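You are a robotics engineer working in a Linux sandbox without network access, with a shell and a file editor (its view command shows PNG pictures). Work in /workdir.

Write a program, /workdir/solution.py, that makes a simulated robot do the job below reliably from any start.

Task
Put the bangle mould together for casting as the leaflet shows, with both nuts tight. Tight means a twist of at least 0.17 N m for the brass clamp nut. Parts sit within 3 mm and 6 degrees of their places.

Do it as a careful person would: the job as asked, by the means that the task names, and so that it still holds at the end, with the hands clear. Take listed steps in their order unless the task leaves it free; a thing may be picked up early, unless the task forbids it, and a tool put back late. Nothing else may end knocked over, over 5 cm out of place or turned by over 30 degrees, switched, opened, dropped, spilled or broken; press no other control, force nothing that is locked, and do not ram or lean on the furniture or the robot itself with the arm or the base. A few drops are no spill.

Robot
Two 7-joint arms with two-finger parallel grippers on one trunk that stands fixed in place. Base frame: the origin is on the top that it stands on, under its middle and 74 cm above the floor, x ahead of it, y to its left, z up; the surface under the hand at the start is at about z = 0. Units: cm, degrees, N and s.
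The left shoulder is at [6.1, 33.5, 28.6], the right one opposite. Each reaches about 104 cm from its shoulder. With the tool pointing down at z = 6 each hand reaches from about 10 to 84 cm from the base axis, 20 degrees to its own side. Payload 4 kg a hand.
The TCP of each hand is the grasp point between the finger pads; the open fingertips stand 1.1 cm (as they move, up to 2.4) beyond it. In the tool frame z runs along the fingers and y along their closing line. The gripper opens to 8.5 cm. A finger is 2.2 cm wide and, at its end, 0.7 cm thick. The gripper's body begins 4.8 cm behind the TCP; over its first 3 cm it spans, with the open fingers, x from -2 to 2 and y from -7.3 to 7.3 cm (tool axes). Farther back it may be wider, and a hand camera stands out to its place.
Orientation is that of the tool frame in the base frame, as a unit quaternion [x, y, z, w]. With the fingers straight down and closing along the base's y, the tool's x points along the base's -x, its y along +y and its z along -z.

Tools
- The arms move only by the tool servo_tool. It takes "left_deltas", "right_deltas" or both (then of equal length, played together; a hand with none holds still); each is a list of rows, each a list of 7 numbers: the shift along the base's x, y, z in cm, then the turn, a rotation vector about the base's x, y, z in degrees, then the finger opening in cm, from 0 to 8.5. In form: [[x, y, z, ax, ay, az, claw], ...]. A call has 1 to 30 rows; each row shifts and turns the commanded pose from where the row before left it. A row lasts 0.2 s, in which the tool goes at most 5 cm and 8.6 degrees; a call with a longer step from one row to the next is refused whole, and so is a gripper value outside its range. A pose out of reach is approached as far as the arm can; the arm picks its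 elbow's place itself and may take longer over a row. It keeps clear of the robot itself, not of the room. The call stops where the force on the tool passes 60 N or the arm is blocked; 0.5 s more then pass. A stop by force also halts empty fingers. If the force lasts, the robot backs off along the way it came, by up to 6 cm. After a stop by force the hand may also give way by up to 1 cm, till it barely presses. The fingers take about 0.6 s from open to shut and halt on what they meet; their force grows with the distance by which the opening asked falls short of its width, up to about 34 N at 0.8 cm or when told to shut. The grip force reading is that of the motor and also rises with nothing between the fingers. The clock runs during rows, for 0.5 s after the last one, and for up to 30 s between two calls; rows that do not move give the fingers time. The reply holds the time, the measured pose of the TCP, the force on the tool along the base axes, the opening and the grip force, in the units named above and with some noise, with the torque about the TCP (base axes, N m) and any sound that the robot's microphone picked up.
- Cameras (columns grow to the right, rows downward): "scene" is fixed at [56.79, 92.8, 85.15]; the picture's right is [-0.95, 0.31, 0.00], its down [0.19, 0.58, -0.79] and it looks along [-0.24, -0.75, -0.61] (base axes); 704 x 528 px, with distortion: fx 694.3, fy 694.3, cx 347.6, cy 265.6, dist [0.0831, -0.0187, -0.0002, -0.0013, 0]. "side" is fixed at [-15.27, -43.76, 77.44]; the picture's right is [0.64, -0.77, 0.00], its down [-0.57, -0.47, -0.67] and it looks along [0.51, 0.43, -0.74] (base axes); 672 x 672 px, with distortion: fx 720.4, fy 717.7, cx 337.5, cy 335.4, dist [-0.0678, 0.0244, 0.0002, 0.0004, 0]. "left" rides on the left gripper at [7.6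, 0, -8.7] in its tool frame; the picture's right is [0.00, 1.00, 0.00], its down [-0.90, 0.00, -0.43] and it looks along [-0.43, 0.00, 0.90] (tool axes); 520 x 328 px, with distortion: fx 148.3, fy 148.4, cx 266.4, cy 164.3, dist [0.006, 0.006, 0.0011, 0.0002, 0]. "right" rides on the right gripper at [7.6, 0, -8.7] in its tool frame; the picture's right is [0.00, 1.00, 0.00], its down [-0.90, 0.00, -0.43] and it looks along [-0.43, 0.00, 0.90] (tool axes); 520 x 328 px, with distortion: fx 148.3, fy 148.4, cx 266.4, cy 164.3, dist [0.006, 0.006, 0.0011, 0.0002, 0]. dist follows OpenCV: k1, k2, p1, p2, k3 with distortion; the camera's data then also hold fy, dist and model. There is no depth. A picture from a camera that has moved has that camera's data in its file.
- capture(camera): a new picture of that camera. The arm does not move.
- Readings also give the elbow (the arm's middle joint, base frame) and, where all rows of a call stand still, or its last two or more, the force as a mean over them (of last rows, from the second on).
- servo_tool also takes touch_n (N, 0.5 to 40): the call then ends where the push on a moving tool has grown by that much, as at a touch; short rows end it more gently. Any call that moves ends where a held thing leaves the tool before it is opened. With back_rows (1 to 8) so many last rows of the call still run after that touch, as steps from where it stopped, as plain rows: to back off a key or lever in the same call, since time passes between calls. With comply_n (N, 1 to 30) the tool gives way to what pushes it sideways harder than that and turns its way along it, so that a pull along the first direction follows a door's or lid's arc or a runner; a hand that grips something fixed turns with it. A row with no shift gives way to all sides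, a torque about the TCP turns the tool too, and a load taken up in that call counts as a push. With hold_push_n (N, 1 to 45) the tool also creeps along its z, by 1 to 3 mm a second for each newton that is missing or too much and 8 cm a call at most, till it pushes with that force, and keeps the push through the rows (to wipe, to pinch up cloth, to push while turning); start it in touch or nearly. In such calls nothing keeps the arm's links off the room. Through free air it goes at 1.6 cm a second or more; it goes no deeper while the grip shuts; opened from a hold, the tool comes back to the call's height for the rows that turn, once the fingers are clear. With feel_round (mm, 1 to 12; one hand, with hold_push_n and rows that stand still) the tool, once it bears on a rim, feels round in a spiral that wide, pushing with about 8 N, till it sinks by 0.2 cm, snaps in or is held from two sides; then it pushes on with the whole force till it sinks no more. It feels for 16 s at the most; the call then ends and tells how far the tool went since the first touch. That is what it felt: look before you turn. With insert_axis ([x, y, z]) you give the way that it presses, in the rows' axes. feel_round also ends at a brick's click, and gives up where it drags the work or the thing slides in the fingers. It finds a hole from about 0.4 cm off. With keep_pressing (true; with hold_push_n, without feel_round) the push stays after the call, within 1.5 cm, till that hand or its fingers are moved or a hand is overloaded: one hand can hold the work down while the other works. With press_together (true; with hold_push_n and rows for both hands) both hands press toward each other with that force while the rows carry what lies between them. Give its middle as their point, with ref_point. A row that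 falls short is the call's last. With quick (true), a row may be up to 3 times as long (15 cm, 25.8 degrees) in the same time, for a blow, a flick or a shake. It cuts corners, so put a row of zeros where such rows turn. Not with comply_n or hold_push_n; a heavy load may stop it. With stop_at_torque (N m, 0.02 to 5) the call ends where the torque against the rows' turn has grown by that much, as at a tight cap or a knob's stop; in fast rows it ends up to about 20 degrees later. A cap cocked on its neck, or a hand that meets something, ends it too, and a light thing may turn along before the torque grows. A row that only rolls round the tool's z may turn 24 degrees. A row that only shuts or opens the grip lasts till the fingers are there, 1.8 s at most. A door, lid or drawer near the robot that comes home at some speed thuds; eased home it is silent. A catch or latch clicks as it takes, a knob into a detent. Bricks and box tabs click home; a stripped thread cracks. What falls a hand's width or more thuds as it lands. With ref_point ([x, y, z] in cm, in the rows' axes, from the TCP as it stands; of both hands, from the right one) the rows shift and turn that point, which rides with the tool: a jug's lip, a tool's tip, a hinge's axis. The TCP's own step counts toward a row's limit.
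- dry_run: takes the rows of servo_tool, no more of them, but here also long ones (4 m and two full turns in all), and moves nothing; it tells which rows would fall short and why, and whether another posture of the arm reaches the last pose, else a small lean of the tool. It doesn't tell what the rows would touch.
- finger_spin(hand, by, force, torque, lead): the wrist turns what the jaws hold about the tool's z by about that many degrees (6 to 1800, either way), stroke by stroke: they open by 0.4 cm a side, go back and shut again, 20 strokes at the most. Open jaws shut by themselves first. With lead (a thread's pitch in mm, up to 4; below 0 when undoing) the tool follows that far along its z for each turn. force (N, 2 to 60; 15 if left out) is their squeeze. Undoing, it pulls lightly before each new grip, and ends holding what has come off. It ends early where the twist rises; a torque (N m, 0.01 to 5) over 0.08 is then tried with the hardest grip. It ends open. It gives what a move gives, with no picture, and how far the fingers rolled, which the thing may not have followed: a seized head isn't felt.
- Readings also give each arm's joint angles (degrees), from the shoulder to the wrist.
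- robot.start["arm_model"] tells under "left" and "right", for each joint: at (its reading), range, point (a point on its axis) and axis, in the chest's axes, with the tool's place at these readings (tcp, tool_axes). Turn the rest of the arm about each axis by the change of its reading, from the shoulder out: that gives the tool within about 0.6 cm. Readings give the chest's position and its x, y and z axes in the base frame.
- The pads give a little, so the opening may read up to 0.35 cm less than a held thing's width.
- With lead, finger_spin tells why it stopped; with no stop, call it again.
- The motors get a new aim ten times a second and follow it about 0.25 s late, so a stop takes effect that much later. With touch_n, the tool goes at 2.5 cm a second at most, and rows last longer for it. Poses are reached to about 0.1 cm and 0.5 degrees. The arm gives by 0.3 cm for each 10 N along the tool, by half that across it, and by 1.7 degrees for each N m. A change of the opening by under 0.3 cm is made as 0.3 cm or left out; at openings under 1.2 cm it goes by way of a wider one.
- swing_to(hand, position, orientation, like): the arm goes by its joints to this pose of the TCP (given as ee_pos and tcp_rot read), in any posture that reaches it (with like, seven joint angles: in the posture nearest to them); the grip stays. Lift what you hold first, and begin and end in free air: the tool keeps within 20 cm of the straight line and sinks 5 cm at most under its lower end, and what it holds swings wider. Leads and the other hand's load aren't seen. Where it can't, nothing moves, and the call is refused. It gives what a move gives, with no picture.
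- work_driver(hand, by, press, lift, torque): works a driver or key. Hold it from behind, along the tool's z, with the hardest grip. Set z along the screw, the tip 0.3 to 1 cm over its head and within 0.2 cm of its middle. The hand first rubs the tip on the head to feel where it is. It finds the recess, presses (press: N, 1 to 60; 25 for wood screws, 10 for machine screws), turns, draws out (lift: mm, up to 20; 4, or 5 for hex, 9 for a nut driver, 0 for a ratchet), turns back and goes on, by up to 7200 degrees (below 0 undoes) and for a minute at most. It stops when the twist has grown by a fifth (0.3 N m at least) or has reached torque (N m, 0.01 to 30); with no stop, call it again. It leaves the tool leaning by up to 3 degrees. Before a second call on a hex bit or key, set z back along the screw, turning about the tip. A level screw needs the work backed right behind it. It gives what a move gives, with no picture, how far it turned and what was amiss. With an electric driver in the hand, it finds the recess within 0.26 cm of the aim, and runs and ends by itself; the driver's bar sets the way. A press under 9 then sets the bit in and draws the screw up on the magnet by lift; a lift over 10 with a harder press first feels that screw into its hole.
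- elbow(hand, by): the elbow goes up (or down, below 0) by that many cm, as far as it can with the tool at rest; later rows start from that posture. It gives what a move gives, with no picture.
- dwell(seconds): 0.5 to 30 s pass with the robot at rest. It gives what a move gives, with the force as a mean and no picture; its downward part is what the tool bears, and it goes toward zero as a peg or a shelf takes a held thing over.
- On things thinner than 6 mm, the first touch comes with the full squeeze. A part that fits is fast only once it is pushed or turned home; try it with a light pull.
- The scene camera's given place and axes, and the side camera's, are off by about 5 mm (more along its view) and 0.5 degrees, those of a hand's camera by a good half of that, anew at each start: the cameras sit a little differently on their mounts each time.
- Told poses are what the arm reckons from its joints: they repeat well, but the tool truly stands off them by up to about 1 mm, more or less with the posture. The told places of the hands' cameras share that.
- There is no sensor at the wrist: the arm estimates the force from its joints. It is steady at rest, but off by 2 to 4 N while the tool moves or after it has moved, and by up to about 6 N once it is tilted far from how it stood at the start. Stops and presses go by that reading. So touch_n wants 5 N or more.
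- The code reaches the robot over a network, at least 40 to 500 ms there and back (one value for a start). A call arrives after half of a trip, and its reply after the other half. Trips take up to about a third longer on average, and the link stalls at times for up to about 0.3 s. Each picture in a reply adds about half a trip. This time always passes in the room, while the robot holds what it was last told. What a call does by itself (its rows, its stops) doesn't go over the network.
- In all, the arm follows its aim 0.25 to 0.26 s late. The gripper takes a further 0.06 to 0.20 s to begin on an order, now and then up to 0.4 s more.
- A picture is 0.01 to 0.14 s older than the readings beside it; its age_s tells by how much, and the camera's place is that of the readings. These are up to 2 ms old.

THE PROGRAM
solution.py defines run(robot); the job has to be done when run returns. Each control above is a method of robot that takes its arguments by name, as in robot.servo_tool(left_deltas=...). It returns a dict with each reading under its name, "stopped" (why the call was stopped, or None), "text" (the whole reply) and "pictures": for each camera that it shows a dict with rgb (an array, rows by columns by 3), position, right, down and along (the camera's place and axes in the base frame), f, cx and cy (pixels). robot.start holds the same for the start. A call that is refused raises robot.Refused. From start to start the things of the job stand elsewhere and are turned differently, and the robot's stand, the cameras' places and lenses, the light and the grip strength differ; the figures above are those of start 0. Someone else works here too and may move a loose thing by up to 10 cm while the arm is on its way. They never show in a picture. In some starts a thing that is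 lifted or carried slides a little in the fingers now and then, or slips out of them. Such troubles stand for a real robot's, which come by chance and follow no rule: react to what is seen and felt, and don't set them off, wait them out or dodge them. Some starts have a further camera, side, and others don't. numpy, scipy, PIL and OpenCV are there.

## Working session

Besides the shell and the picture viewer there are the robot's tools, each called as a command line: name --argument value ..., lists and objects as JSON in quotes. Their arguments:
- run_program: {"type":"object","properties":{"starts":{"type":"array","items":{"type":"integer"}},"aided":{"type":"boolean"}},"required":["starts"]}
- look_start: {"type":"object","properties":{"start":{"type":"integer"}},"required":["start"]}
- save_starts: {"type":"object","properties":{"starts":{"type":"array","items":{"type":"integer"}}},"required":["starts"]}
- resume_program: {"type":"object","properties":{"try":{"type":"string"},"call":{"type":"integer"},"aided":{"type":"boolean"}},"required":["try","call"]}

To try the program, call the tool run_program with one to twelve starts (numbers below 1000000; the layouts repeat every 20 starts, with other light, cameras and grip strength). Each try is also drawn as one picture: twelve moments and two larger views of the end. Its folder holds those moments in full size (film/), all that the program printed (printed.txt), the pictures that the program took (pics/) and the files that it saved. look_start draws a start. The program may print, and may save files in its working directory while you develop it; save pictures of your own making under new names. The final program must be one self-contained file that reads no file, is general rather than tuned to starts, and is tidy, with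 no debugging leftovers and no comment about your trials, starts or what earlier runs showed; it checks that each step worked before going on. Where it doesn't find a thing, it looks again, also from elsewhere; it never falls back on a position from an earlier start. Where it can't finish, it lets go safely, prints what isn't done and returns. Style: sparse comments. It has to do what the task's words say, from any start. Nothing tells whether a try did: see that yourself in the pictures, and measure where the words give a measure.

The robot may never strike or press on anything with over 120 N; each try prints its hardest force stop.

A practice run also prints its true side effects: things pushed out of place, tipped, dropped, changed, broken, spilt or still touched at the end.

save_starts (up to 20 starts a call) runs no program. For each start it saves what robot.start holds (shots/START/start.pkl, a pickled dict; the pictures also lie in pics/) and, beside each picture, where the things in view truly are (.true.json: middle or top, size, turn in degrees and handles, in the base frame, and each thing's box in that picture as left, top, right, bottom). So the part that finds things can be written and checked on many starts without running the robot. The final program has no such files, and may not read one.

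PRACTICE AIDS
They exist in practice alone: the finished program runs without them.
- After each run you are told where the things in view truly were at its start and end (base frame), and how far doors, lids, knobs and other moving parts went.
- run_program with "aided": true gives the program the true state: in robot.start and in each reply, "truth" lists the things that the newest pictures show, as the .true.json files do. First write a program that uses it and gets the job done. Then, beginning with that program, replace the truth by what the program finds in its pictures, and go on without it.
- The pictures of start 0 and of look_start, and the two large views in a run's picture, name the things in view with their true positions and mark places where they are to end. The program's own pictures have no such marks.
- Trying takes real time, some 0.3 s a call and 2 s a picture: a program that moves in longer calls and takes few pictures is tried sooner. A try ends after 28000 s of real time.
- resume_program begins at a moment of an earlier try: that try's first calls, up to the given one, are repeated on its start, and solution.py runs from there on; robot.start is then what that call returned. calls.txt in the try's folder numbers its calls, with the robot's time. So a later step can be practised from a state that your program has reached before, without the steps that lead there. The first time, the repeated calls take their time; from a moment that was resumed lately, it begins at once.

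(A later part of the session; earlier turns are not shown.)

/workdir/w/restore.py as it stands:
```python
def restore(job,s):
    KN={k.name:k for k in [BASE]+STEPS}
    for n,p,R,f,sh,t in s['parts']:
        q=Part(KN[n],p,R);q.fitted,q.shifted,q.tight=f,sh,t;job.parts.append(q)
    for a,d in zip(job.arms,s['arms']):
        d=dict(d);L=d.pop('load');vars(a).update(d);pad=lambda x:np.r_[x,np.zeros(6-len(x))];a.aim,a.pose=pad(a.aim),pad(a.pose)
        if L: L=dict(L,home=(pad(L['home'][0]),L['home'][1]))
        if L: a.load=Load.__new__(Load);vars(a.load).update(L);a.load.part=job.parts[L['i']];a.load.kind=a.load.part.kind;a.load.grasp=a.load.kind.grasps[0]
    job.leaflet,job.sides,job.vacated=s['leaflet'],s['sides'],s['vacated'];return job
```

```bash
cd /workdir; cat src/d_plan.py
```

```text
# ---------------------------------------------------------------- getting about

EVERY_WAY = np.arange(0, 360, 15.0)


class Bench:
    """The two arms and the parts between them."""

    def __init__(self, robot):
        self.robot = robot
        self.parts, self.blocked, self.vacated = [], [], []
        self.arms = [Arm(robot, side, self.blocked) for side in ('left', 'right')]
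        # Till the room is measured, the arms keep to a narrow space.
        self.leaflet, self.sides = np.array([[38.0, -60, 0], [38.0, 60, 0]]), [46.0, 46.0]

    def other(self, arm):
        return self.arms[1 - self.arms.index(arm)]

    def rest(self, arm):
        pose = pose_at([28, 34 * arm.sign, 25], 180)
        return pose, arm.postures(pose[None])[0]

    def links(self, arm, joints):
        p, _, points, _ = arm.chain(joints)
        shoulder, elbow, wrist = points[:, 1:2], points[:, 3:4], points[:, 5:6]
        steps = np.linspace(0, 1, 5)[:, None]
        return np.concatenate([(shoulder + elbow) / 2, elbow + (wrist - elbow) * steps,
                               wrist + (p[:, None] - wrist) * steps[1:3] * 0.8], 1)

    def obstacles(self, skip):
        """Balls (x, y, z, radius) that stand for the parts, the arms' columns and the two ends of the leaflet."""
        end = np.array([(x, 0, z) for z in range(0, 27, 2) for x in np.arange(z / 2, 19, 3)])
        groups = [(part.at(part.kind.points), 0.0) for part in self.parts if part is not skip]
        groups += [(arm.shoulder + np.arange(0, 26, 2)[:, None] * UP, 5.2) for arm in self.arms]
        groups += [(corner + end, 1.2) for corner in self.leaflet]
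        return np.concatenate([np.c_[points, np.full(len(points), radius)] for points, radius in groups])

    def clearance(self, arm, joints, opening, skip=None, load=None):
        """The least gap that rows of joint angles leave to the parts and the room."""
        p, R = arm.chain(joints)[:2]
        boxes = hand_boxes(opening)
        corners = np.concatenate([box(b[:, 0], (b[1, 1], -b[1, 1]), b[:, 2]) for b in boxes])
        if load is not None:
            boxes = np.r_[boxes, [[load.min(0), [load[:, 0].max(), abs(load[:, 1]).max(), load[:, 2].max()]]]]
        hand = p[:, None] + corners @ R.transpose(0, 2, 1)
        body = np.concatenate([hand, self.links(arm, joints)], 1)
        thick = np.r_[np.zeros(len(corners)), np.full(body.shape[1] - len(corners), 5.0)]
        x, y, z = body.transpose(2, 0, 1)
        idle = self.other(arm)
        pose, parked = self.rest(idle)
        beside = np.r_[self.links(idle, parked[None])[0], [pose[:3] + 4 * UP, pose[:3] + 10 * UP]]
        foot_x, foot_y, _ = self.leaflet.T
        short, past = np.interp(y, foot_y, foot_x) - x, np.maximum(foot_y[0] - y, y - foot_y[1])
        limits = [np.maximum(0.9 * (short + z / 2), past) - 1, short + 17, self.sides[0] - y, self.sides[1] + y,
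                  np.hypot(x, y) - 10, np.linalg.norm(body[:, :, None] - beside, axis=3).min(2) - 10]
        gaps = [np.min(limits, 0) - thick, (z - thick - 1.7)[:, 16:]]
        obstacles = self.obstacles(skip)
        local = (obstacles[:, :3] - p[:, None]) @ R
        local[..., 1] = abs(local[..., 1])
        for low, high in boxes:
            apart = np.linalg.norm(local - np.clip(local, low, high), axis=2) - obstacles[:, 3]
            gaps.append(np.where(apart > 0.1, apart, -5))
        return np.min([gap.min(1) for gap in gaps], 0)

    def choose(self, arm, poses, opening, skip, extra=0.0, load=None):
        """The cost, pose and joint angles of the best of the poses."""
        for pose, radius in self.blocked:
            alike = (abs((frame(*poses[:, 3:].T) * frame(*pose[3:])).sum(1))[:, 1:] > [0.9, 0.97]).all(1)
            extra = extra + 6.0 * alike * (np.linalg.norm(poses[:, :2] - pose[:2], axis=1) < radius)
        joints = arm.postures(poses)
        cost = strain(joints) + np.repeat(np.broadcast_to(extra, len(poses)), 6)
        able = np.flatnonzero(np.isfinite(cost))
        if len(able):
            gap = self.clearance(arm, joints[able], opening, skip, load)
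            cost[able] += np.where(gap < 0.1, np.inf, 3 * np.maximum(0, 1.5 - gap))
        best = cost.argmin()
        return cost[best], poses[best // 6], joints[best]

    def handiest(self, poses, opening, extra, skip=None):
        """The hand, pose and joint angles that serve best for one of the poses."""
        cost, pose, joints, arm = min(((*self.choose(arm, poses, opening, skip, extra), arm) for arm in self.arms),
                                      key=lambda option: option[0])
        if not np.isfinite(cost):
            raise Trouble(f'no hand gets to the {skip.kind.name if skip else "mould"}')
        return arm, pose, joints

    def lowest(self, arm, p, R):
        """The least height of the fingertips and the load at rows of tool poses."""
        points = np.r_[box((-1.1, 1.1), (-5, 5), (2.5,)), arm.load.points if arm.load else np.zeros((0, 3))]
        return (p[:, 2] + points @ R[:, 2].T).min()

    def leg(self, arm, start, end):
        """The clearance and the raised ends (poses, joint angles) of the best swing between two stances."""
        held, load = (arm.load.part, arm.load.points) if arm.load else (None, None)
        best = (-np.inf,)
        for height in (9, 10, 11, 12, 14, 16, 19, 22, 26, 30, 35):
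            ends = np.array([raised(pose, max(0, height - pose[2])) for pose, _ in (start, end)])
            angles = arm.reach(ends, np.array([start[1], end[1]]))
            if (abs(angles) < arm.limits + [[3], [-2]]).all():
                path = np.linspace(*angles, 25)
                p, R = arm.chain(path)[:2]
                way = unit(p[-1] - p[0])
                stray = np.linalg.norm(p - p[0] - np.outer((p - p[0]) @ way, way), axis=1).max()
                gap = min(1.5, self.clearance(arm, path, arm.opening, held, load).min(), self.lowest(arm, p, R) - 5,
                          19 - stray, p[:, 2].min() - ends[:, 2].min() + 5)
                best = max(best, (gap - height / 50, ends, angles[1]), key=lambda option: option[0])
                if gap == 1.5:
                    break
        return best

    def routes(self, arm, end):
        """Series of swings to a stance, the clearest first: direct, or by way of a stance in the open."""
        start = arm.aim, arm.joints
        routes = [[self.leg(arm, start, end)]]
        if routes[0][0][0] > 0:
            yield routes.pop()
        poses = np.concatenate([pose_at([28, y * arm.sign, 22], EVERY_WAY[::4]) for y in (5, 22)])
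        for between in zip(poses, arm.postures(poses)[::6]):
            if np.isfinite(strain(between[1][None])):
                routes.append([self.leg(arm, start, between), self.leg(arm, between, end)])
        rated = [(min(leg[0] for leg in route) - 0.3 * len(route), route) for route in routes]
        yield from (route for gap, route in sorted(rated, key=lambda option: -option[0])[:4] if gap > -4)

    def travel(self, arm, pose, joints):
        """Go up, swing over as low as is safe, and come down at the pose."""
        if not np.array_equal(pose, self.rest(arm)[0]):
            self.park(self.other(arm))
        for route in self.routes(arm, (pose, joints)):
            note('   route', *[f'{leg[0]:.1f} z{leg[1][1, 2]:.0f}' for leg in route])
            try:
                for _, ends, angles in route:
                    if abs(ends[0, 2] - arm.p[2]) > 0.2:
                        arm.go(ends[0])
                    arm.swing(ends[1], angles)
            except Refusal:
                if ends is route[0][1]:
                    continue
                break
            if ends[1, 2] > pose[2] + 0.2:
                arm.go(pose)
            return
        if arm.entry is not None:
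            note('BACK OUT', arm.side, arm.entry)
            arm.back_out()
            return self.travel(arm, pose, joints)
        self.blocked.append((pose, 12))
        raise Refusal(f'the {arm.side} arm has no clear way')

    def park(self, arm):
        pose, joints = self.rest(arm)
        if np.linalg.norm(arm.p - pose[:3]) > 2 or abs(arm.joints - joints).max() > 30:
            self.travel(arm, pose, joints)

    def plan(self, part, seat):
        """The cost, hand, grasp, pose and joint angles that serve best for carrying the part to the seat."""
        kind, lying, best = part.kind, part.lying, (np.inf,)
        ideal = 0 if part.upright or not kind.round or (lying and not seat and kind in (VENT, CONE)) else -40
        leans = sorted(np.arange(-55, 56, 5.0), key=lambda lean: abs(lean + 0.1 - ideal))
        for grasp, lean in itertools.product(part.grasps(not seat), leans):
            slant = abs(lean - ideal) / 15 if ideal else abs(lean) / 8 + 2 * bool(lean)
            slant += 8 * bool(grasp.turned) + abs(grasp.turned) / 10
            if slant > best[0] or (abs(lean) > 40 and part.upright):
                continue
            across = grasp.turned + (bearing(part.R[:, 2]) if lying else part.yaw + 90)
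            groups = [EVERY_WAY] if kind.round and not lying else across + np.array([[0.0], [180.0]])
            swept = box((-1.1, 1.1), (grasp.opening / 2,), (0, 2.4)) if lying and grasp.turned else None
            for arm, yaws in itertools.product(self.arms, groups):
                cost, grip, joints = self.choose(arm, part.grips(grasp, yaws, lean), grasp.opening, part,
                                                 slant + max(0.0, -arm.sign * part.p[1]) / 4, swept)
                if cost < best[0]:
                    cost += self.landing(arm, Load(part, grasp, grip[:3], frame(*grip[3:])), seat)[0]
                if cost < best[0]:
                    best = (cost, arm, grasp, grip, joints)
        return best

    def spots(self, load):
        """Places that are known to be flat and roomy enough for the load."""
        return self.vacated[-2 * load.kind.big:] or [load.origin]

    def landing(self, arm, load, seat, yaws=EVERY_WAY, spot=None):
        """The cost, pose and joint angles for bringing the load to a seat or, with none, to a free spot."""
        opening = load.grasp.width + 0.6
        if seat:
            poses = load.over(seat.p + seat.short * UP, yaws if load.kind.round else [load.yaw_for(seat.yaw)])
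            return self.choose(arm, poses, opening, load.part, np.inf if abs(load.lean) > 65 else 0.0)
        poses = np.concatenate([load.laid(spot, yaws) for spot in (self.spots(load) if spot is None else [spot])])
        extra = np.maximum(0, -arm.sign * poses[:, 1]) / 4
        extra += load.tilt / 12 if load.kind in (NUT, CORE) else 15 * (load.tilt == 180)
        return self.choose(arm, poses, opening, load.part, extra, load.points)
```

```bash
cd /workdir; cat src/f_job.py
```

```text
# ---------------------------------------------------------------- the job

STEPS = [CORE, SHELL, SHELL, PLATE, NUT, NUT, VENT, CONE]
WORK_AREA = np.array([[9.0, -55.0], [54.0, 55.0]])
SURFACES = (0.3, 1.3, 3.2)
PITCH, NUT_START, SPIN_OPENING = 0.1, 0.63, 3.8
TIGHT, FIRM = 0.18, 0.3
SHELL_DROP, SHELL_HOVER, RUN_UP, DRAG = 1.3, 2.1, 1.5, 3.0


class Seat:
    """Where a part belongs on another. Its foot engages at the height entry, and is let go short of its place."""

    def __init__(self, on, at, turned, entry, short=0.0):
        self.on, self.at, self.turned, self.entry, self.short = on, np.array(at, float), turned, entry, short

    @property
    def p(self):
        return self.on.at(self.at)

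    @property
    def yaw(self):
        return self.on.yaw + self.turned

    def apart(self, other):
        return np.linalg.norm(other.p - self.p) + abs(wrap(other.yaw - self.yaw))

    def holds(self, part):
        """Whether the part sits here; a nut may still stand high on its stud, a shell be askew on it."""
        anchor = np.array([STUD * (part.kind is SHELL), 0, 0])
        off = part.at(anchor) - self.p - turn([0, 0, self.yaw]) @ anchor
        return (np.hypot(*off[:2]) < 0.35 and -0.4 < off[2] < (0.85 if part.kind is NUT else 0.3)
                and part.R[2, 2] > (0.997 if part.kind.big else 0.98)
                and (part.kind.round or abs(wrap(part.yaw - self.yaw)) < 15))


class Job(Bench):

    def __init__(self, robot):
        super().__init__(robot)
        self.asides, self.reviewed, self.nudges = itertools.cycle((0, 30, -75, 90)), False, 0

    def fitted(self, kind):
        return [part for part in self.parts if part.kind is kind and part.fitted]

    def loose(self, kind):
        return [part for part in self.parts if part.kind is kind and not part.fitted]

    def seats(self, kind):
        """The free places for a part of this kind."""
        on = (self.fitted(PLATE) or self.fitted(BASE))[0]
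        if kind is CORE:
            return [Seat(on, BASE_TOP * UP, 0, 2.25)]
        if kind is SHELL:
            turns = [first.yaw - on.yaw + 180 for first in self.fitted(SHELL)] or [0, 180]
            return [Seat(on, STUD * (np.round(heading(by)) - heading(by)) + BASE_TOP * UP, by, STUD_TOP, SHELL_DROP)
                    for by in turns]
        if kind is PLATE:
            return [Seat(on, (BASE_TOP + 2) * UP, by, 6.5) for by in (0, 180)]
        if kind is NUT:
            seats = [Seat(on, (x, 0, 0.8), 0, STUD_TOP, NUT_START) for x in (STUD, -STUD)]
            return [seat for seat in seats if all(np.linalg.norm(seat.p - nut.p) > 3 for nut in self.fitted(NUT))]
        return [Seat(on, (VENT_PORT if kind is VENT else CONE_PORT) - 0.73 * UP, 0, PLATE_TOP)]

    # looking

    def look(self, arm):
        view = View(arm, self.robot.capture(camera=arm.side)['pictures'][arm.side])
        if arm.load:
            self.check_load(arm, view)
            view = view.without([arm.load.part])
        return view

    def check_load(self, arm, view):
        """Follow a held part that has slid or swung in the fingers."""
        load, kind, pinch = arm.load, arm.load.kind, arm.load.grasp.pinch
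        if not arm.holds(load.grasp.width):
            raise Trouble(f'the {kind.name} slipped out')
        p, R = load.seen or (load.p, load.R)
        fits, sideways = [], 0.03 if load.seen and load.sure else 0.3
        doubt, axes = 0.04 if kind.big or load.missed else 0.35, frame(arm.pose[3], 0, arm.pose[5])
        for slid, swung, hinge in ((0, 0, 0), (0, 0, 5), (0.6, 0, 0), (0.6, 0, 5), (0, 10, 5), (0, -10, 5)):
            body = Body(kind.shape, arm.p + arm.R @ p, arm.R @ R, (sideways, 0.1, 0.5, 0.5, hinge, 0.5), axes)
            body.pivot = pinch
            body.p, body.R = body.moved(np.array([0, 0, slid, 0, swung, 0]))
            fit([body], [view], (5, 4, 3, 2, 2))
            fits.append((body.match - doubt * bool(hinge) - 0.05 * bool(slid or swung), body))
            if hinge and body.match > 0.7:
                break
        body = max(fits, key=lambda option: option[0])[1]
        shift = ((body.at(pinch) - arm.p) @ arm.R - p - R @ pinch) * [1, 0, 1]
        swing = Rot.from_matrix(arm.R.T @ body.R @ R.T).as_rotvec(degrees=True) * [0, 1, 0]
        changed = np.linalg.norm(shift) > 0.15 or abs(swing[1]) > (1.2 if kind.big else 2.5)
        note('   in hand', shift, swing[1].round(1), f'{body.match:.2f}', 'CHANGED' * bool(changed and load.seen), np.round([f[1].match for f in fits], 2))
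        if body.match > 0.5 and (changed or not load.seen):
            def moved(p, R):
                return p + R @ pinch + shift - turn(swing) @ R @ pinch, turn(swing) @ R
            if load.seen or not load.sure:
                load.p, load.R = moved(load.p, load.R)
            p, R = moved(p, R)
        load.seen = p, R
        load.follow(arm.p, arm.R)

    def inspect(self, arm, pose, joints):
        """Look at what lies under the pose from both sides, and then from just above it."""
        near = [part.heights.max() for part in self.parts
                if np.linalg.norm(part.middle - pose[:3]) < 25 and not (arm.load and part is arm.load.part)]
        lowest = self.lowest(arm, pose[None, :3], frame(*pose[3:])[None])
        hover = raised(pose, max(5, max(near, default=0) + 1.5 - lowest))
        poses = np.array([hover + pose_at(9 * heading(pose[3] + way), by)
                          for by in (0, 25, -25) for way in (40, -40, 90, -90, 0, 135, -135)])
        angles = arm.reach(poses, joints)
        cost = strain(angles) + np.arange(21) + 50 * (self.clearance(arm, angles, 8.5, arm.load and arm.load.part) < 1)
        ways = [way for way in cost.argsort()[:2] if cost[way] < 50]
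        self.travel(arm, *((poses[ways[0]], angles[ways[0]]) if ways else (hover, arm.reach(hover, joints)[0])))
        views = [self.look(arm)]
        for stop in [*poses[ways[1:]], hover]:
            arm.go(stop, 2.5)
            views.append(self.look(arm))
        return views

    def survey(self):
        """Pictures of the whole work area, with the cameras turned another way than the last time."""
        views, aside = [], next(self.asides)
        for arm in self.arms:
            arm.claw = 8.5
            for x, y, z in ((26, 4, 22), (26, 19, 22), (28, 34, 25)):
                pose = pose_at([x, y * arm.sign, z], 180 + aside * arm.sign)
                self.travel(arm, pose, arm.postures(pose[None])[0])
                views.append(self.look(arm))
        return views

    def calibrate(self, arm, views):
        """Measure how the camera sits on the hand, from four sides of a flat part."""
        views = [view for view in views if view.arm is arm]
        parts = locate(SHELL, views, WORK_AREA, SURFACES[:1], 2) + locate(PLATE, views, WORK_AREA, SURFACES[:1])
        parts, bases = [part for part in parts if part.level], locate(BASE, views, WORK_AREA, [0])
        if not parts:
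            return
        part = min(parts, key=lambda part: np.linalg.norm(part.middle - [30, 18 * arm.sign, 0]))
        out, close = part.middle - arm.shoulder, []
        spot = arm.shoulder + heading(bearing(out)) * max(25.5, np.hypot(*out[:2])) + 9 * UP
        for way in (45, 135, 225, 315):
            pose = pose_at(spot, bearing(out) + way)
            self.travel(arm, pose, arm.postures(pose[None])[0])
            close.append(self.look(arm))
        part.freedom = np.array([1, 1, 0, 0, 0, 5.0])
        fit([part], close, (12, 10, 8, 6, 4, 3), calibrate=True)
        part.freedom[2] = 0.5
        fit([part, *bases], views + close, (4, 3, 2, 2), calibrate=True)
        note('   height', part.p, part.match, [base.match for base in bases], arm.mount)
        on_table = part.p[2] < FELT / 2 and any(base.match > 0.7 for base in bases)
        part.p[2], part.freedom[2] = 0 if on_table else FELT, 0
        fit([part], close, (4, 3, 2, 2), calibrate=True)
        note('calib', arm.side, arm.mount, part.p, part.yaw, part.match)
        arm.calibrated = part.match > 0.7
        arm.mount = arm.mount * arm.calibrated

    def track(self, views):
        """Bring the pose of the mould, and of the shells while they show, up to date."""
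        mould = [part for part in self.parts if part.fitted]
        guide = (self.fitted(PLATE) or self.fitted(BASE))[0]
        poses = [(part.p, part.R) for part in mould]
        p, R = guide.p, guide.R

        def carry(to):
            change = to.R @ R.T
            for part, (old_p, old_R) in zip(mould, poses):
                part.p, part.R = to.p + change @ (old_p - p), change @ old_R

        def guesses():
            yield Part(guide.kind, p, R)
            for guess in level_guesses(guide.kind, views, around(p, 16), [p[2]], 4):
                yield Part(guide.kind, guess.p, guess.R @ turn([0, 0, 180 * (guess.R[:, 0] @ R[:, 0] < 0)]))

        matches = []
        if guide.kind is BASE:
            views = [view.less(view.stencil(PLATE).mask) for view in views]
        for guess in guesses():
            carry(guess)
            bare = [view.without([part for part in mould if part.p[2] > p[2]]) for view in views]
            fit([guess], bare, (5, 4, 3, 2, 2))
            note('   track', guide.kind.name, guess.p - p, f'{guess.yaw - bearing(R[:, 0]):.2f} m{guess.match:.2f} s{guess.seen:.2f}')
            matches.append(guess.match)
            if guess.match > (0.7 if guide.kind is BASE and len(matches) > 1 else 0.55):
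                carry(guess)
                break
        else:
            carry(Part(guide.kind, p, R))
            if matches[0] < max(0.35, max(matches) - 0.05):
                raise Trouble('the mould is not to be seen')
        for shell in self.fitted(SHELL) if guide.kind is BASE else ():
            candidate = Body(SHELL.shape, shell.p, shell.R, (0.1, 0.1, 0, 0, 0, 5))
            candidate.pivot = np.array([STUD, 0, 0])
            fit([candidate], views, (8, 6, 4, 3, 2, 2))
            note('   shell', (candidate.p - guide.p) @ guide.R, f'{wrap(2 * (candidate.yaw - guide.yaw)) / 2:.2f} m{candidate.match:.2f} s{candidate.seen:.2f}')
            if candidate.match > 0.55 and candidate.seen > 0.2:
                shell.p, shell.R = candidate.p, candidate.R

    def take_stock(self, views):
        """Find the mould and all parts that are still loose."""
        if self.fitted(BASE):
            self.track(views)
        parts = [part for part in self.parts if part.fitted] or locate(BASE, views, WORK_AREA, [0], least=POSSIBLE)
        for kind in dict.fromkeys(STEPS) if parts else ():
            missing = STEPS.count(kind) - len(self.fitted(kind))
            if missing:
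                bare = [view.without(self.fitted(kind)) for view in views]
                parts += locate(kind, bare, WORK_AREA, SURFACES, missing, least=POSSIBLE)
        self.parts = parts

    def spot(self, part, views):
        """Find the part again, close up; the record of it is replaced or struck out."""
        kind = part.kind
        others = [other for other in self.parts if other.kind is kind and other is not part]
        hints = [Part(kind, part.p + high * UP, part.R) for high in (0, 1.2)]
        found = locate(kind, [view.without(others) for view in views], around(part.middle, 13),
                       {0.3, round(part.heights.min(), 1)}, hints=hints)
        self.parts.remove(part)
        if not found:
            raise Trouble(f'the {kind.name} is not where it was')
        resting = found[0].level or (not kind.big and abs(found[0].R[2, 2]) < 0.3)
        for above in found[0].heights.min() - np.array([0, FELT]):
            found[0].p[2] -= above * (resting and abs(above) < 0.22)
        found[0].shifted = part.shifted
        self.parts.insert(0, found[0])
        return found[0]

    def begin(self):
        """Measure the room, calibrate both cameras and find the base."""
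        views = [View(arm, self.robot.start['pictures'][arm.side]) for arm in self.arms]
        for arm in self.arms:
            arm.go(raised(arm.aim, max(1, 31 - arm.p[2])))
        foot = find_leaflet(views)
        if foot is None:
            foot = find_leaflet([self.look(arm) for arm in self.arms])
        self.leaflet = self.leaflet if foot is None else foot
        for arm in self.arms + self.arms:
            if abs(arm.joints - self.rest(arm)[1]).max() > 30:
                with contextlib.suppress(Trouble):
                    arm.swing(*self.rest(arm))
        for _ in range(4):
            with contextlib.suppress(Trouble):
                note('SURVEY')
                views = self.survey()
                self.sides = [max(side, table_edge(views, sign)) for side, sign in zip(self.sides, (1, -1))]
                note('room', self.leaflet.ravel(), self.sides)
                for arm in self.arms:
                    if not arm.calibrated:
                        self.calibrate(arm, views)
                if all(arm.calibrated for arm in self.arms):
                    self.take_stock(views)
            if self.parts:
                return
        raise Trouble('the mould and its parts were not found')

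    # handling

    def pick(self, arm, part, grasp, grip):
        """Take the part and lift it; tells whether the fingers got well down round it."""
        kind, back = part.kind, -frame(grip[3], 0, grip[5])[:, 2]
        arm.claw = grasp.opening
        arm.go(offset(grip, (arm.aim[2] - grip[2]) * back), 2.0)
        arm.play(arm.still(2))
        left = arm.lower(offset(grip, back), 0.5)
        left = left + 1.0 if left else arm.lower(grip if part.upright else raised(grip, -0.15), 0.25)
        if left > part.handle(grasp)[1] + (-0.5 if part.upright else 0.05):
            self.blocked.append((grip, 4))
            raise Trouble(f'something is in the way of the {kind.name}')
        if left:
            arm.go(raised(arm.aim, 0.1))
        arm.grip(grasp.width - 1.0)
        if not arm.holds(grasp.width):
            arm.grip(grasp.opening)
            raise Trouble(f'the fingers missed the {kind.name}')
        arm.load = Load(part, grasp, arm.p, arm.R)
        arm.load.home = arm.aim, arm.joints
        if part.level and kind.big and part.p[2] < 0.7:
            self.vacated.append(arm.load.origin)
        if arm.load.sure:
            self.look(arm)
        arm.go(raised(arm.aim, 2.5), 1.0)
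        self.look(arm)
        return part.upright or part.shifted or left < 0.5

    def let_go(self, arm, press_to=None):
        """Open and rise clear; if a pose is given, first press the part down with the fingertips as far as that."""
        grasp, arm.load = arm.load.grasp, None
        arm.grip(grasp.width + 0.8)
        if press_to is not None:
            arm.go(raised(arm.aim, grasp.depth + 0.7), 1.0)
            arm.grip(grasp.width - 0.9)
            arm.lower(press_to, 0.2)
            note('   pressed', 0, arm.p[2] - press_to[2])
        arm.go(raised(arm.aim, 4.5), 1.0)
        arm.claw = 8.5

    def set_down(self, arm, pose):
        arm.lower(raised(pose, -0.3), 0.3)
< truncated lines 302-387 >
....append((pose, 4))
            raise Trouble(f'the foot of the {load.kind.name} is not where it should be')
        load.p = load.p - (left - 0.9) * UP @ arm.R

    def insert(self, arm, seat, yaw):
        """Lower the load into its seat, trying round about wherever it lands short; tells whether it went in."""
        load, kind = arm.load, arm.load.kind
        if not kind.big:
            self.gauge(arm, seat, yaw)
        arm.go(load.over(seat.p * [1, 1, 0] + (seat.entry + 0.8) * UP, yaw), 1.0)
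        short, beyond = (SHELL_HOVER, 0.0) if kind is SHELL else (seat.short, 0.7)
        centre, shift, twist, tries, ledge = np.zeros(3), np.zeros(3), 0.0, 0, seat.entry
        for count in range(24 if kind.big or load.missed else 7):
            if kind.big and count % 6 < 2:
                self.look(arm)
            goal = load.over(seat.p + shift + (short - beyond) * UP, yaw + twist)
            arm.go(np.r_[goal[:2], arm.aim[2], goal[3:]], 1.0)
            high = arm.lower(goal, 0.2) - beyond
            note('   lowered', count, round(high, 2), shift, twist)
            if high < 0.2:
                if kind is SHELL:
                    self.rock(arm, seat, seat.p + shift, yaw)
                return high > (-0.5 if kind.big else -0.3)
            if not arm.holds(load.grasp.width):
                raise Trouble(f'the {kind.name} slipped out')
            foot, tries = seat.p[2] + short + high, tries + 1
            if foot < ledge - 0.22:
                centre, ledge, tries = shift, foot, 1
            threaded = ledge < seat.entry - 0.5
            shift = centre + (0.08 if threaded else 0.075 * np.sqrt(tries)) * heading(137.5 * tries)
            twist = 0.5 * (tries // 2 % 4) * (-1) ** tries * (threaded and kind is PLATE)
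            arm.go(np.r_[arm.aim[:2], arm.p[2] + 0.3, arm.aim[3:]], 1.0)
        load.missed = True
        return False

    def rock(self, arm, seat, place, yaw):
        """Take a shell on down its stud. The second dips one horn to turn the first out of the other's way."""
        load, stud, square = arm.load, place + (STUD + 0.03) * heading(seat.yaw), -wrap(2 * seat.turned) / 2
        ways = [(SHELL_HOVER, 2.5, 0), (1.95, 2.5, 3), (1.95, -1.5, 3), (1.5, -2.5, 1.5)]
        ways += [(SHELL_DROP, square + twist, 0) for twist in (2.2, -1.4, 0.7, 0)]
        for high, twist, dip in ways if self.fitted(SHELL) else ways[-1:]:
            attitude = yaw + twist, load.lean - dip * np.sign(load.R[1, 0])
            hole = frame(*attitude) @ (load.p + load.R @ [STUD, 0, 0.4])
            arm.go(pose_at(stud + (high + 0.4) * UP - hole, *attitude), 0.2)

    def place(self, arm, seat):
        """Carry the load to the seat and leave it there; gives the tool's pose and joint angles at the seat."""
        load = arm.load
        for _ in range(4):
            cost, pose, joints = self.landing(arm, load, seat)
            if not np.isfinite(cost):
                break
            expected = seat.p
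            try:
                self.track(self.inspect(arm, pose, joints))
            except Refusal:
                continue
            seat = min(self.seats(load.kind), key=seat.apart)
            yaw = pose[3] if load.kind.round else load.yaw_for(seat.yaw)
            note('PLACE', load.kind.name, pose, joints)
            if np.linalg.norm(seat.p - expected) < 1 and abs(load.lean - pose[4]) < 5 and self.insert(arm, seat, yaw):
                self.let_go(arm, raised(arm.aim, -0.6) if load.kind is SHELL else None)
                load.part.p, load.part.R = seat.p + NUT_START * (load.kind is NUT) * UP, turn([0, 0, seat.yaw])
                return pose, joints
        raise Trouble(f'the {load.kind.name} does not go into its place')

    def settled(self, part):
        """Count the part as fitted if it sits in one of its places."""
        for seat in self.seats(part.kind):
            if seat.holds(part):
                part.fitted, part.R = True, turn([0, 0, part.yaw])
                part.p[2] = part.p[2] if part.kind is NUT else seat.p[2]
        return part.fitted

    def outlook(self, seat):
        """How awkward it will be to stand up what lies on its side, with the plate in this seat."""
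        future, cost = copy.copy(self), 0.0
        plate = Part(PLATE, seat.p, turn([0, 0, seat.yaw]))
        plate.fitted = True
        future.parts = [plate, *self.fitted(CORE), *(Part(NUT, plate.at((x, 0, 0.8)), plate.R) for x in (STUD, -STUD))]
        for part in self.loose(VENT) + self.loose(CONE):
            if not part.upright:
                grasp = part.kind.grasps[0]
                grip = part.grips(grasp, np.array([bearing(part.R[:, 2])]), -45)[0]
                load = Load(part, grasp, grip[:3], frame(*grip[3:]))
                cost += min(30, *(future.landing(arm, load, future.seats(part.kind)[0])[0] for arm in self.arms))
        return cost

    def next_move(self, kind):
        """The next part and, if it can be taken, its seat (none: shift it), hand, grasp, pose and joint angles."""
        parts, seats, centre = self.loose(kind), self.seats(kind), self.fitted(BASE)[0].p
        parts = [part for part in parts if np.linalg.norm(part.middle - centre) < 9] or parts
        plans = {(part, seat): self.plan(part, seat) for part in parts for seat in seats}

        def total(move):
            later = [plan[0] for other, plan in plans.items() if not set(other) & set(move)]
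            return plans[move][0] + 0.9 * min(later + [50]) + (self.outlook(move[1]) if kind is PLATE else 0)

        move = min(plans, key=total)
        direct, part = np.isfinite(plans[move][0]), move[0]
        ready = part.upright if kind is NUT else kind.round or part.shifted or part.R[2, 2] > 0.998
        if direct and ready:
            return *move, *plans[move][1:]
        beside = [other for other in self.parts if not other.fitted and other not in parts
                  and np.linalg.norm(other.middle - part.middle) < 7]
        shifts = {other: self.plan(other, None) for other in ([part] if direct else parts + beside)}
        other = min(shifts, key=lambda other: shifts[other][0] + (other in beside) * (3 + 20 * other.shifted))
        if np.isfinite(shifts[other][0]):
            return other, None, *shifts[other][1:]
        return (*move, *plans[move][1:]) if direct else (part,)

    def attempt(self, kind):
        """One go at bringing a part of this kind into its place."""
        if len(self.loose(kind) + self.fitted(kind)) < STEPS.count(kind):
            self.take_stock(self.survey())
        if any(self.settled(part) for part in self.loose(kind)):
            return
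        if not self.loose(kind):
            raise Trouble(f'the {kind.name} is not to be found')
        expected, *move = self.next_move(kind)
        if not move:
            self.drag(expected)
            raise Trouble(f'no hand can take the {kind.name} where it is')
        seat, arm, grasp, grip, joints = move
        note('PICK', expected.kind.name, arm.side, grip, joints, 'RELAY' * (not seat), f'CORNER{grasp.turned:.0f}' * bool(grasp.turned))
        part = self.spot(expected, self.inspect(arm, grip, joints))
        if part.kind is kind and self.settled(part):
            return
        axis = 2 if part.kind.round else 0
        if np.linalg.norm(part.middle - expected.middle) > 1 or part.R[:, axis] @ expected.R[:, axis] < 0.97:
            raise Trouble(f'the {kind.name} keeps moving')
        askew = bearing(part.R[:, axis]) - bearing(expected.R[:, axis]) if abs(part.R[2, axis]) < 0.9 else 0
        grip = part.grips(grasp, np.array([grip[3] + askew]), grip[4])[0]
        if not self.pick(arm, part, grasp, grip) or not seat:
            self.shift(arm)
            raise Trouble(f'the {kind.name} lies awkwardly')
        last, self.reviewed = self.place(arm, seat), False
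        try:
            part.fitted = True
            views = self.inspect(arm, *last)
            self.track(views)
        except Trouble:
            self.parts.remove(part)
            raise
        part.fitted = False
        if not self.settled(self.spot(part, views)):
            raise Trouble(f'the {kind.name} did not stay in its place')

    def twist(self, shell):
        return wrap(2 * (shell.yaw - self.fitted(BASE)[0].yaw)) / 2

    def crooked(self):
        """Whether a shell stands askew on its stud while it can still be turned."""
        limit = min(2 + self.nudges / 2, 5)
        return not self.fitted(PLATE) and any(abs(self.twist(shell)) > limit for shell in self.fitted(SHELL))

    def square(self):
        """Push the side of the shell that stands most askew back into line, with the shut fingers."""
        shell, base = max(self.fitted(SHELL), key=lambda shell: abs(self.twist(shell))), self.fitted(BASE)[0]
        along, centre, poses = shell.yaw - self.twist(shell), base.p, []
        way, self.nudges = along + 90 * np.sign(self.twist(shell)), self.nudges + 1
        for ahead, lean in itertools.product((1, -1), range(-30, 31, 10)):
            attitude, overhang = (way + 90 - 90 * ahead, lean), 0.7 * np.tan(np.radians(max(0, -ahead * lean)))
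            corner = centre + heading(along) - (SHELL_SIDE[1][1] + RUN_UP + overhang) * heading(way) + 2.5 * UP
            poses.append(pose_at(corner - frame(*attitude) @ [-1.1 * ahead, 0, tip_reach(0)], *attitude))
        arm, pose, joints = self.handiest(np.array(poses), 0, abs(np.array(poses)[:, 4]) / 8)
        note('SQUARE', arm.side, pose, np.array([self.twist(shell) for shell in self.fitted(SHELL)]))
        self.track(self.inspect(arm, pose, joints))
        if np.linalg.norm(base.p - centre) < 0.5:
            pose = offset(pose, base.p - centre)
            self.stroke(arm, pose, (RUN_UP + 0.08 + abs(pose[4]) / 200) * heading(way), False)
            self.track(self.inspect(arm, pose, joints))
        if self.crooked():
            raise Trouble('the shells stand askew')

    def tighten(self):
        """Spin a nut down its stud till it takes the twist asked for, give it some more, and see that it is down."""
        nut, best = next(nut for nut in self.fitted(NUT) if not nut.tight), (np.inf,)
        grasp = NUT.grasps[0]
        for arm, ahead in itertools.product(self.arms, (-80, -95, -65)):
            stroke = nut.grips(grasp, bearing(nut.p - arm.shoulder) + ahead - np.array([0, 80, 160]), 0)
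            joints = arm.postures(stroke)[::6]
            cost = strain(joints).sum() + 20 * max(0, 0.5 - self.clearance(arm, joints, SPIN_OPENING, nut).min())
            best = min(best, (cost, arm, stroke[0], joints[0]), key=lambda option: option[0])
        if len(best) == 1:
            raise Trouble('no hand can turn the nut')
        _, arm, pose, joints = best
        note('SPIN', arm.side, pose, joints)
        high = self.nut_height(nut, self.inspect(arm, pose, joints))
        seated = PLATE_TOP + grasp.at[2] - 0.95 + tip_reach(grasp.width)
        arm.claw = SPIN_OPENING
        arm.go(np.r_[nut.p[:2], arm.aim[2:]], 2.0)
        arm.play(arm.still(2))
        if arm.lower(np.r_[arm.aim[:2], seated + max(0.0, high), arm.aim[3:]], 0.4):
            raise Trouble('the fingers do not get round the nut')
        for _ in range(4):
            stopped, rolled = arm.spin(1800, TIGHT, PITCH)
            high -= PITCH * rolled / 360
            arm.go(np.r_[arm.aim[:2], seated + max(0.0, high), arm.aim[3:]])
            if stopped:
                break
        if 'twist' in stopped:
            arm.spin(45, FIRM, PITCH)
        arm.go(raised(arm.aim, 4.5), 1.0)
        arm.unwind(pose[3], joints)
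        arm.claw = 8.5
        nut.tight = self.nut_height(nut, self.inspect(arm, pose, joints)) < 0.25 and 'twist' in stopped
        if not nut.tight:
            raise Trouble('a nut does not come tight')

    def nut_height(self, nut, views):
        """How far the nut stands above the plate."""
        self.track(views)
        fits = [Body(NUT.shape, np.r_[nut.p[:2], PLATE_TOP + high], np.eye(3), (0.5, 0.5, 0.7, 0, 0, 0))
                for high in (0, NUT_START)]
        fit(fits, views, (4, 3, 2, 2))
        seen = max(fits, key=lambda body: body.match)
        note('   nut', seen.p - nut.p, seen.p[2], f'{seen.match:.2f}')
        if seen.match < LIKELY or np.linalg.norm((seen.p - nut.p)[:2]) > 0.5:
            self.parts.remove(nut)
            raise Trouble('a nut is not to be seen on its stud')
        nut.p = seen.p
        return nut.p[2] - PLATE_TOP

    def review(self):
        """Look the finished mould over; what has left its port has to be fitted again."""
        plate = self.fitted(PLATE)[0]
        poses = pose_at([*plate.p[:2], 11], EVERY_WAY)
        arm, pose, joints = self.handiest(poses, 8.5, 3 * abs(np.sin(np.radians(EVERY_WAY - plate.yaw))))
        note('REVIEW', arm.side, pose)
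        views = self.inspect(arm, pose, joints)
        self.track(views)
        self.reviewed = True
        for part in self.fitted(VENT) + self.fitted(CONE):
            part.fitted = False
            with contextlib.suppress(Trouble):
                self.settled(self.spot(part, views))

    def to_do(self):
        """The steps that are left, in the leaflet's order, each as words and as a function."""
        steps = []
        for kind in dict.fromkeys(STEPS):
            missing = STEPS.count(kind) - len(self.fitted(kind))
            steps += [(f'fit a {kind.name}', functools.partial(self.attempt, kind))] * missing
            if kind is SHELL and self.crooked():
                steps.append(('square the shells', self.square))
            if kind is NUT:
                steps += [('tighten a nut', self.tighten)] * (2 - sum(nut.tight for nut in self.fitted(NUT)))
        return steps + [('look the mould over', self.review)] * (not self.reviewed)

    def assemble(self):
        self.begin()
        in_a_row, in_all = 0, 0
        while self.to_do():
            try:
                self.free_hands()
                self.to_do()[0][1]()
                in_a_row = 0
            except Trouble as trouble:
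                note('TROUBLE', trouble)
                in_a_row, in_all = in_a_row + 1, in_all + 1
                if in_a_row > 14 or in_all > 40:
                    raise

    def withdraw(self):
        """Put down what is still held and take both hands clear."""
        for _ in range(3):
            with contextlib.suppress(Trouble):
                self.free_hands()
            for arm in self.arms:
                with contextlib.suppress(Trouble):
                    if arm.p[2] < 14:
                        arm.go(raised(arm.aim, 15 - arm.p[2]), 1.5)
                    self.park(arm)


def run(robot):
    job = Job(robot)
    try:
        job.assemble()
        print('The mould is put together and both nuts are tight.')
    except Exception as trouble:
        note('GAVE UP', __import__('traceback').format_exc())
        print(f'Stopped, as {trouble}. Not done: {", ".join(words for words, _ in job.to_do())}.')
    job.withdraw()
```

```bash
cd /workdir; ls; ls tries 2>/dev/null | tail -5; ls -d */055_start214 2>/dev/null; cat w/grab.py; cat w/dbg.py; cat w/final.py
```

```text
__pycache__
pics
runs
shots
solution.py
src
start0
w
runs/055_start214
# grab.py RUN CALL : save the job's state after that call (replaying the run's own code); also writes w/res.py to resume from it
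import sys,base64;exec(open('w/replay.py').read())
run,upto=sys.argv[1],int(sys.argv[2]);g,job=replay(run,upto)
if not hasattr(job,'leaflet'):
    o={};exec(open('w/off.py').read(),o);o['room'](job,int(run.split('start')[1]))
S=dict(start=dict(job.robot.start,pictures={}),leaflet=job.leaflet,sides=job.sides,vacated=job.vacated,
 parts=[(p.kind.name,p.p,p.R,p.fitted,p.shifted,p.tight) for p in job.parts],
 arms=[dict({k:v for k,v in vars(a).items() if k not in('robot','load','blocked')},load=a.load and dict({k:v for k,v in vars(a.load).items() if k not in('part','kind','grasp')},i=job.parts.index(a.load.part))) for a in job.arms])
os.makedirs('w/st',exist_ok=True);pickle.dump(S,open(f'w/st/{run}_{upto}.pkl','wb'))
open('w/res.py','w').write(f'''

import pickle, base64
_S = pickle.loads(base64.b64decode({base64.b64encode(pickle.dumps(S))!r}))
'''+open('w/restore.py').read()+'''
_init = Job.__init__
def _new(self, robot):
    robot.start = {**_S['start'], **robot.start}; _init(self, robot); restore(self, _S)
Job.__init__ = _new
Job.begin = lambda self: None
''')


_log = open('debug.txt', 'w', buffering=1)
def note(*a):
    print(*a, file=_log)


class Spy:
    def __init__(self, robot):
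        self._r = robot; self.start = robot.start; self.Refused = robot.Refused; self.log = [('start', {}, self.slim(robot.start))]
    def slim(self, o):
        o = dict(o); o['pictures'] = {k: {a: b for a, b in v.items() if a != 'rgb'} for k, v in o.get('pictures', {}).items()}; return o
    def __getattr__(self, name):
        def call(**kw):
            o = getattr(self._r, name)(**kw)
            self.log.append((name, kw, self.slim(o)))
            h = kw.get('hand') or ('left' if 'left_deltas' in kw else 'right')
            if 't' in o:
                extra = [l for l in o['text'].split('\n') if not l.startswith(('t:', 'left_', 'right_', 'chest', 'left joints', 'right joints'))]
                note(f"  #{len(self.log) - 1} {o['t']} {name} {h[0]}", {k: v for k, v in kw.items() if 'deltas' not in k and k not in ('hand', 'like', 'orientation')} or '', o[h + '_ee_pos'], 'F', o[h + '_contact_force'], 'T', o[h + '_wrist_torque'], 'w', o[h + '_gripper_width'], o[h + '_grip_force'], 'J', [round(j) for j in o[h + '_joint angles']], *extra)
            else:
                note(f"  #{len(self.log) - 1} {name} {kw if name == 'capture' else o['text']}")
            return o
        return call
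    def save(self):
        import pickle
        pickle.dump(self.log, open('log.pkl', 'wb'))


_run = run
def run(robot):
    np.set_printoptions(suppress=True, precision=2, linewidth=160)
    spy = Spy(robot)
    try:
        _run(spy)
    finally:
        spy.save()
import re,ast,sys
text=''.join(open(f'src/{f}.py').read() for f in 'a_motion b_vision c_parts d_plan e_find f_job'.split())
lines=[l for l in text.split('\n') if not re.match(r'\s*note\(',l)]
out='\n'.join(lines)
assert 'note' not in out
tree=ast.parse(out)
open(sys.argv[1] if len(sys.argv)>1 else 'solution.py','w').write(out)
print(len(lines),'lines; longest',sorted(((len(l),i+1) for i,l in enumerate(lines)),reverse=True)[:14])
# unused names
names=[n.id for n in ast.walk(tree) if isinstance(n,ast.Name) and isinstance(n.ctx,ast.Load)]+[n.attr for n in ast.walk(tree) if isinstance(n,ast.Attribute) and isinstance(n.ctx,ast.Load)]
for n in ast.walk(tree):
    if isinstance(n,(ast.FunctionDef,ast.ClassDef)) and n.name not in names and not n.name.startswith('__'): print('unused def',n.name)
    if isinstance(n,ast.Attribute) and isinstance(n.ctx,ast.Store) and n.attr not in names: print('unused attr',n.attr,n.lineno)
    if isinstance(n,ast.FunctionDef):
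        loads={m.id for m in ast.walk(n) if isinstance(m,ast.Name) and isinstance(m.ctx,ast.Load)}
        for m in ast.walk(n):
            if isinstance(m,ast.Name) and isinstance(m.ctx,ast.Store) and m.id not in loads and m.id!='_': print('unused local',n.name,m.id,m.lineno)
        for a in n.args.args:
            if a.arg not in loads and a.arg!='self': print('unused arg',n.name,a.arg)
for n in tree.body:
    if isinstance(n,ast.Assign):
        for m in ast.walk(n):
            if isinstance(m,ast.Name) and isinstance(m.ctx,ast.Store) and m.id not in names: print('unused global',m.id)
```

```bash
cd /workdir; sed -n 298,392p src/f_job.py
```

```text
        arm.claw = 8.5

    def set_down(self, arm, pose):
        arm.lower(raised(pose, -0.3), 0.3)
        arm.load.leave(arm.p, arm.R)
        self.let_go(arm)

    def shift(self, arm):
        """Put the load down so that it is better to take; failing that where it came from, or straight down."""
        load, options = arm.load, [(100.0, *arm.load.home)]
        landings = [self.landing(arm, load, None, yaws, spot)
                    for spot in self.spots(load) for yaws in EVERY_WAY.reshape(8, -1)]
        for cost, pose, joints in sorted(landings, key=lambda option: option[0]):
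            if cost + 4 < min(option[0] for option in options):
                load.leave(pose[:3], frame(*pose[3:]))
                seat = None if load.part.tipped else self.seats(load.kind)[-1]
                options.append((cost + min(50, self.plan(load.part, seat)[0]), pose, joints))
        load.part.shifted = True
        for cost, pose, joints in sorted(options, key=lambda option: option[0]):
            note('   shift', round(cost, 1), pose)
            if cost > 50:
                self.blocked.append((pose, 3))
            with contextlib.suppress(Refusal):
                self.travel(arm, raised(pose, 2.5), arm.reach(raised(pose, 2.5), joints)[0])
                return self.set_down(arm, pose)
        self.set_down(arm, raised(arm.aim, -self.lowest(arm, arm.p[None], arm.R[None])))

    def stroke(self, arm, pose, by, may_touch):
        """Come down at the pose with shut fingers and go sideways from there."""
        arm.grip(0)
        arm.go(np.r_[pose[:2], arm.aim[2:]], 2.0)
        if not arm.lower(pose, 0.3) or may_touch:
            arm.go(offset(arm.aim, by), 0.15)
        arm.go(offset(arm.aim, 6 * UP - 0.3 * by), 1.0)
        arm.claw = 8.5

    def drag(self, part):
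        """Draw a part that no hand can take away from what is next to it, with the fingertips on or behind its top."""
        obstacles, (foot_x, foot_y, _) = self.obstacles(part), self.leaflet.T

        def room(way):
            goal = (part.middle + DRAG * way)[:2]
            gaps = np.linalg.norm(obstacles[:, :2] - goal, axis=1) - obstacles[:, 3]
            return min(gaps.min(), np.interp(goal[1], foot_y, foot_x) - goal[0])

        way, points = max(map(heading, EVERY_WAY), key=room), part.at(part.kind.points)
        top = points[points[:, 2] > points[:, 2].max() - 0.2].mean(0)
        yaws, leans, backs = np.reshape(np.meshgrid(EVERY_WAY, [0.0, -15, 15, -30, 30], [1.6, 0.8, -0.3]), (3, -1))
        poses = pose_at(top - np.outer(backs, way) - tip_reach(0) * frame(yaws, leans)[:, :, 2], yaws, leans)
        arm, pose, joints = self.handiest(poses, 0, abs(leans) / 5 - 5 * backs, part)
        note('DRAG', arm.side, pose, way)
        seen = self.spot(part, self.inspect(arm, pose, joints))
        if np.linalg.norm(seen.middle - part.middle) < 0.7:
            pose = offset(pose, seen.middle - part.middle - 0.8 * UP)
            able = np.isfinite(strain(arm.reach(offset(pose, np.outer(np.linspace(0, DRAG, 6), way)), joints)))
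            self.stroke(arm, pose, DRAG * able.mean() * way, True)
            self.spot(seen, self.inspect(arm, pose, joints))

    def shed(self, arm):
        """Strike out a part that has left its place in the fingers; if it hangs on there, take it back."""
        load, arm.load = arm.load, None
        self.parts.remove(load.part)
        arm.go(raised(arm.aim, 4), 1.0)
        arm.grip(0)
        note('   shed', arm.opening, arm.squeeze)
        if arm.opening > 0.3:
            pose, joints = load.home
            self.travel(arm, raised(pose, 6), arm.reach(raised(pose, 6), joints)[0])
            arm.lower(pose, 0.3)
        arm.grip(load.grasp.opening + 1)

    def free_hands(self):
        """Put down whatever is still held, and strike out what has been lost."""
        for arm in self.arms:
            if arm.load and arm.holds(arm.load.grasp.width):
                self.shift(arm)
            elif arm.load:
                self.shed(arm)

    def gauge(self, arm, seat, yaw):
        """Touch the plate beside the seat with the load's foot, to learn how far down that stands."""
        load, aside = arm.load, 1.7 * heading(bearing(seat.p - seat.on.p) + 90)
        poses = load.over((seat.p + [aside, -aside]) * [1, 1, 0] + PLATE_TOP * UP, yaw)
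        pose = poses[self.clearance(arm, arm.reach(poses, arm.joints), arm.opening, load.part).argmax()]
        arm.go(raised(pose, 2.0), 1.0)
        left = arm.lower(raised(pose, -0.9), 0.2)
        note('   gauge', round(left - 0.9, 2))
        arm.go(raised(pose, 2.0), 1.0)
        if not 0.4 < left < 1.4:
            self.blocked.append((pose, 4))
            raise Trouble(f'the foot of the {load.kind.name} is not where it should be')
        load.p = load.p - (left - 0.9) * UP @ arm.R

    def insert(self, arm, seat, yaw):
        """Lower the load into its seat, trying round about wherever it lands short; tells whether it went in."""
```

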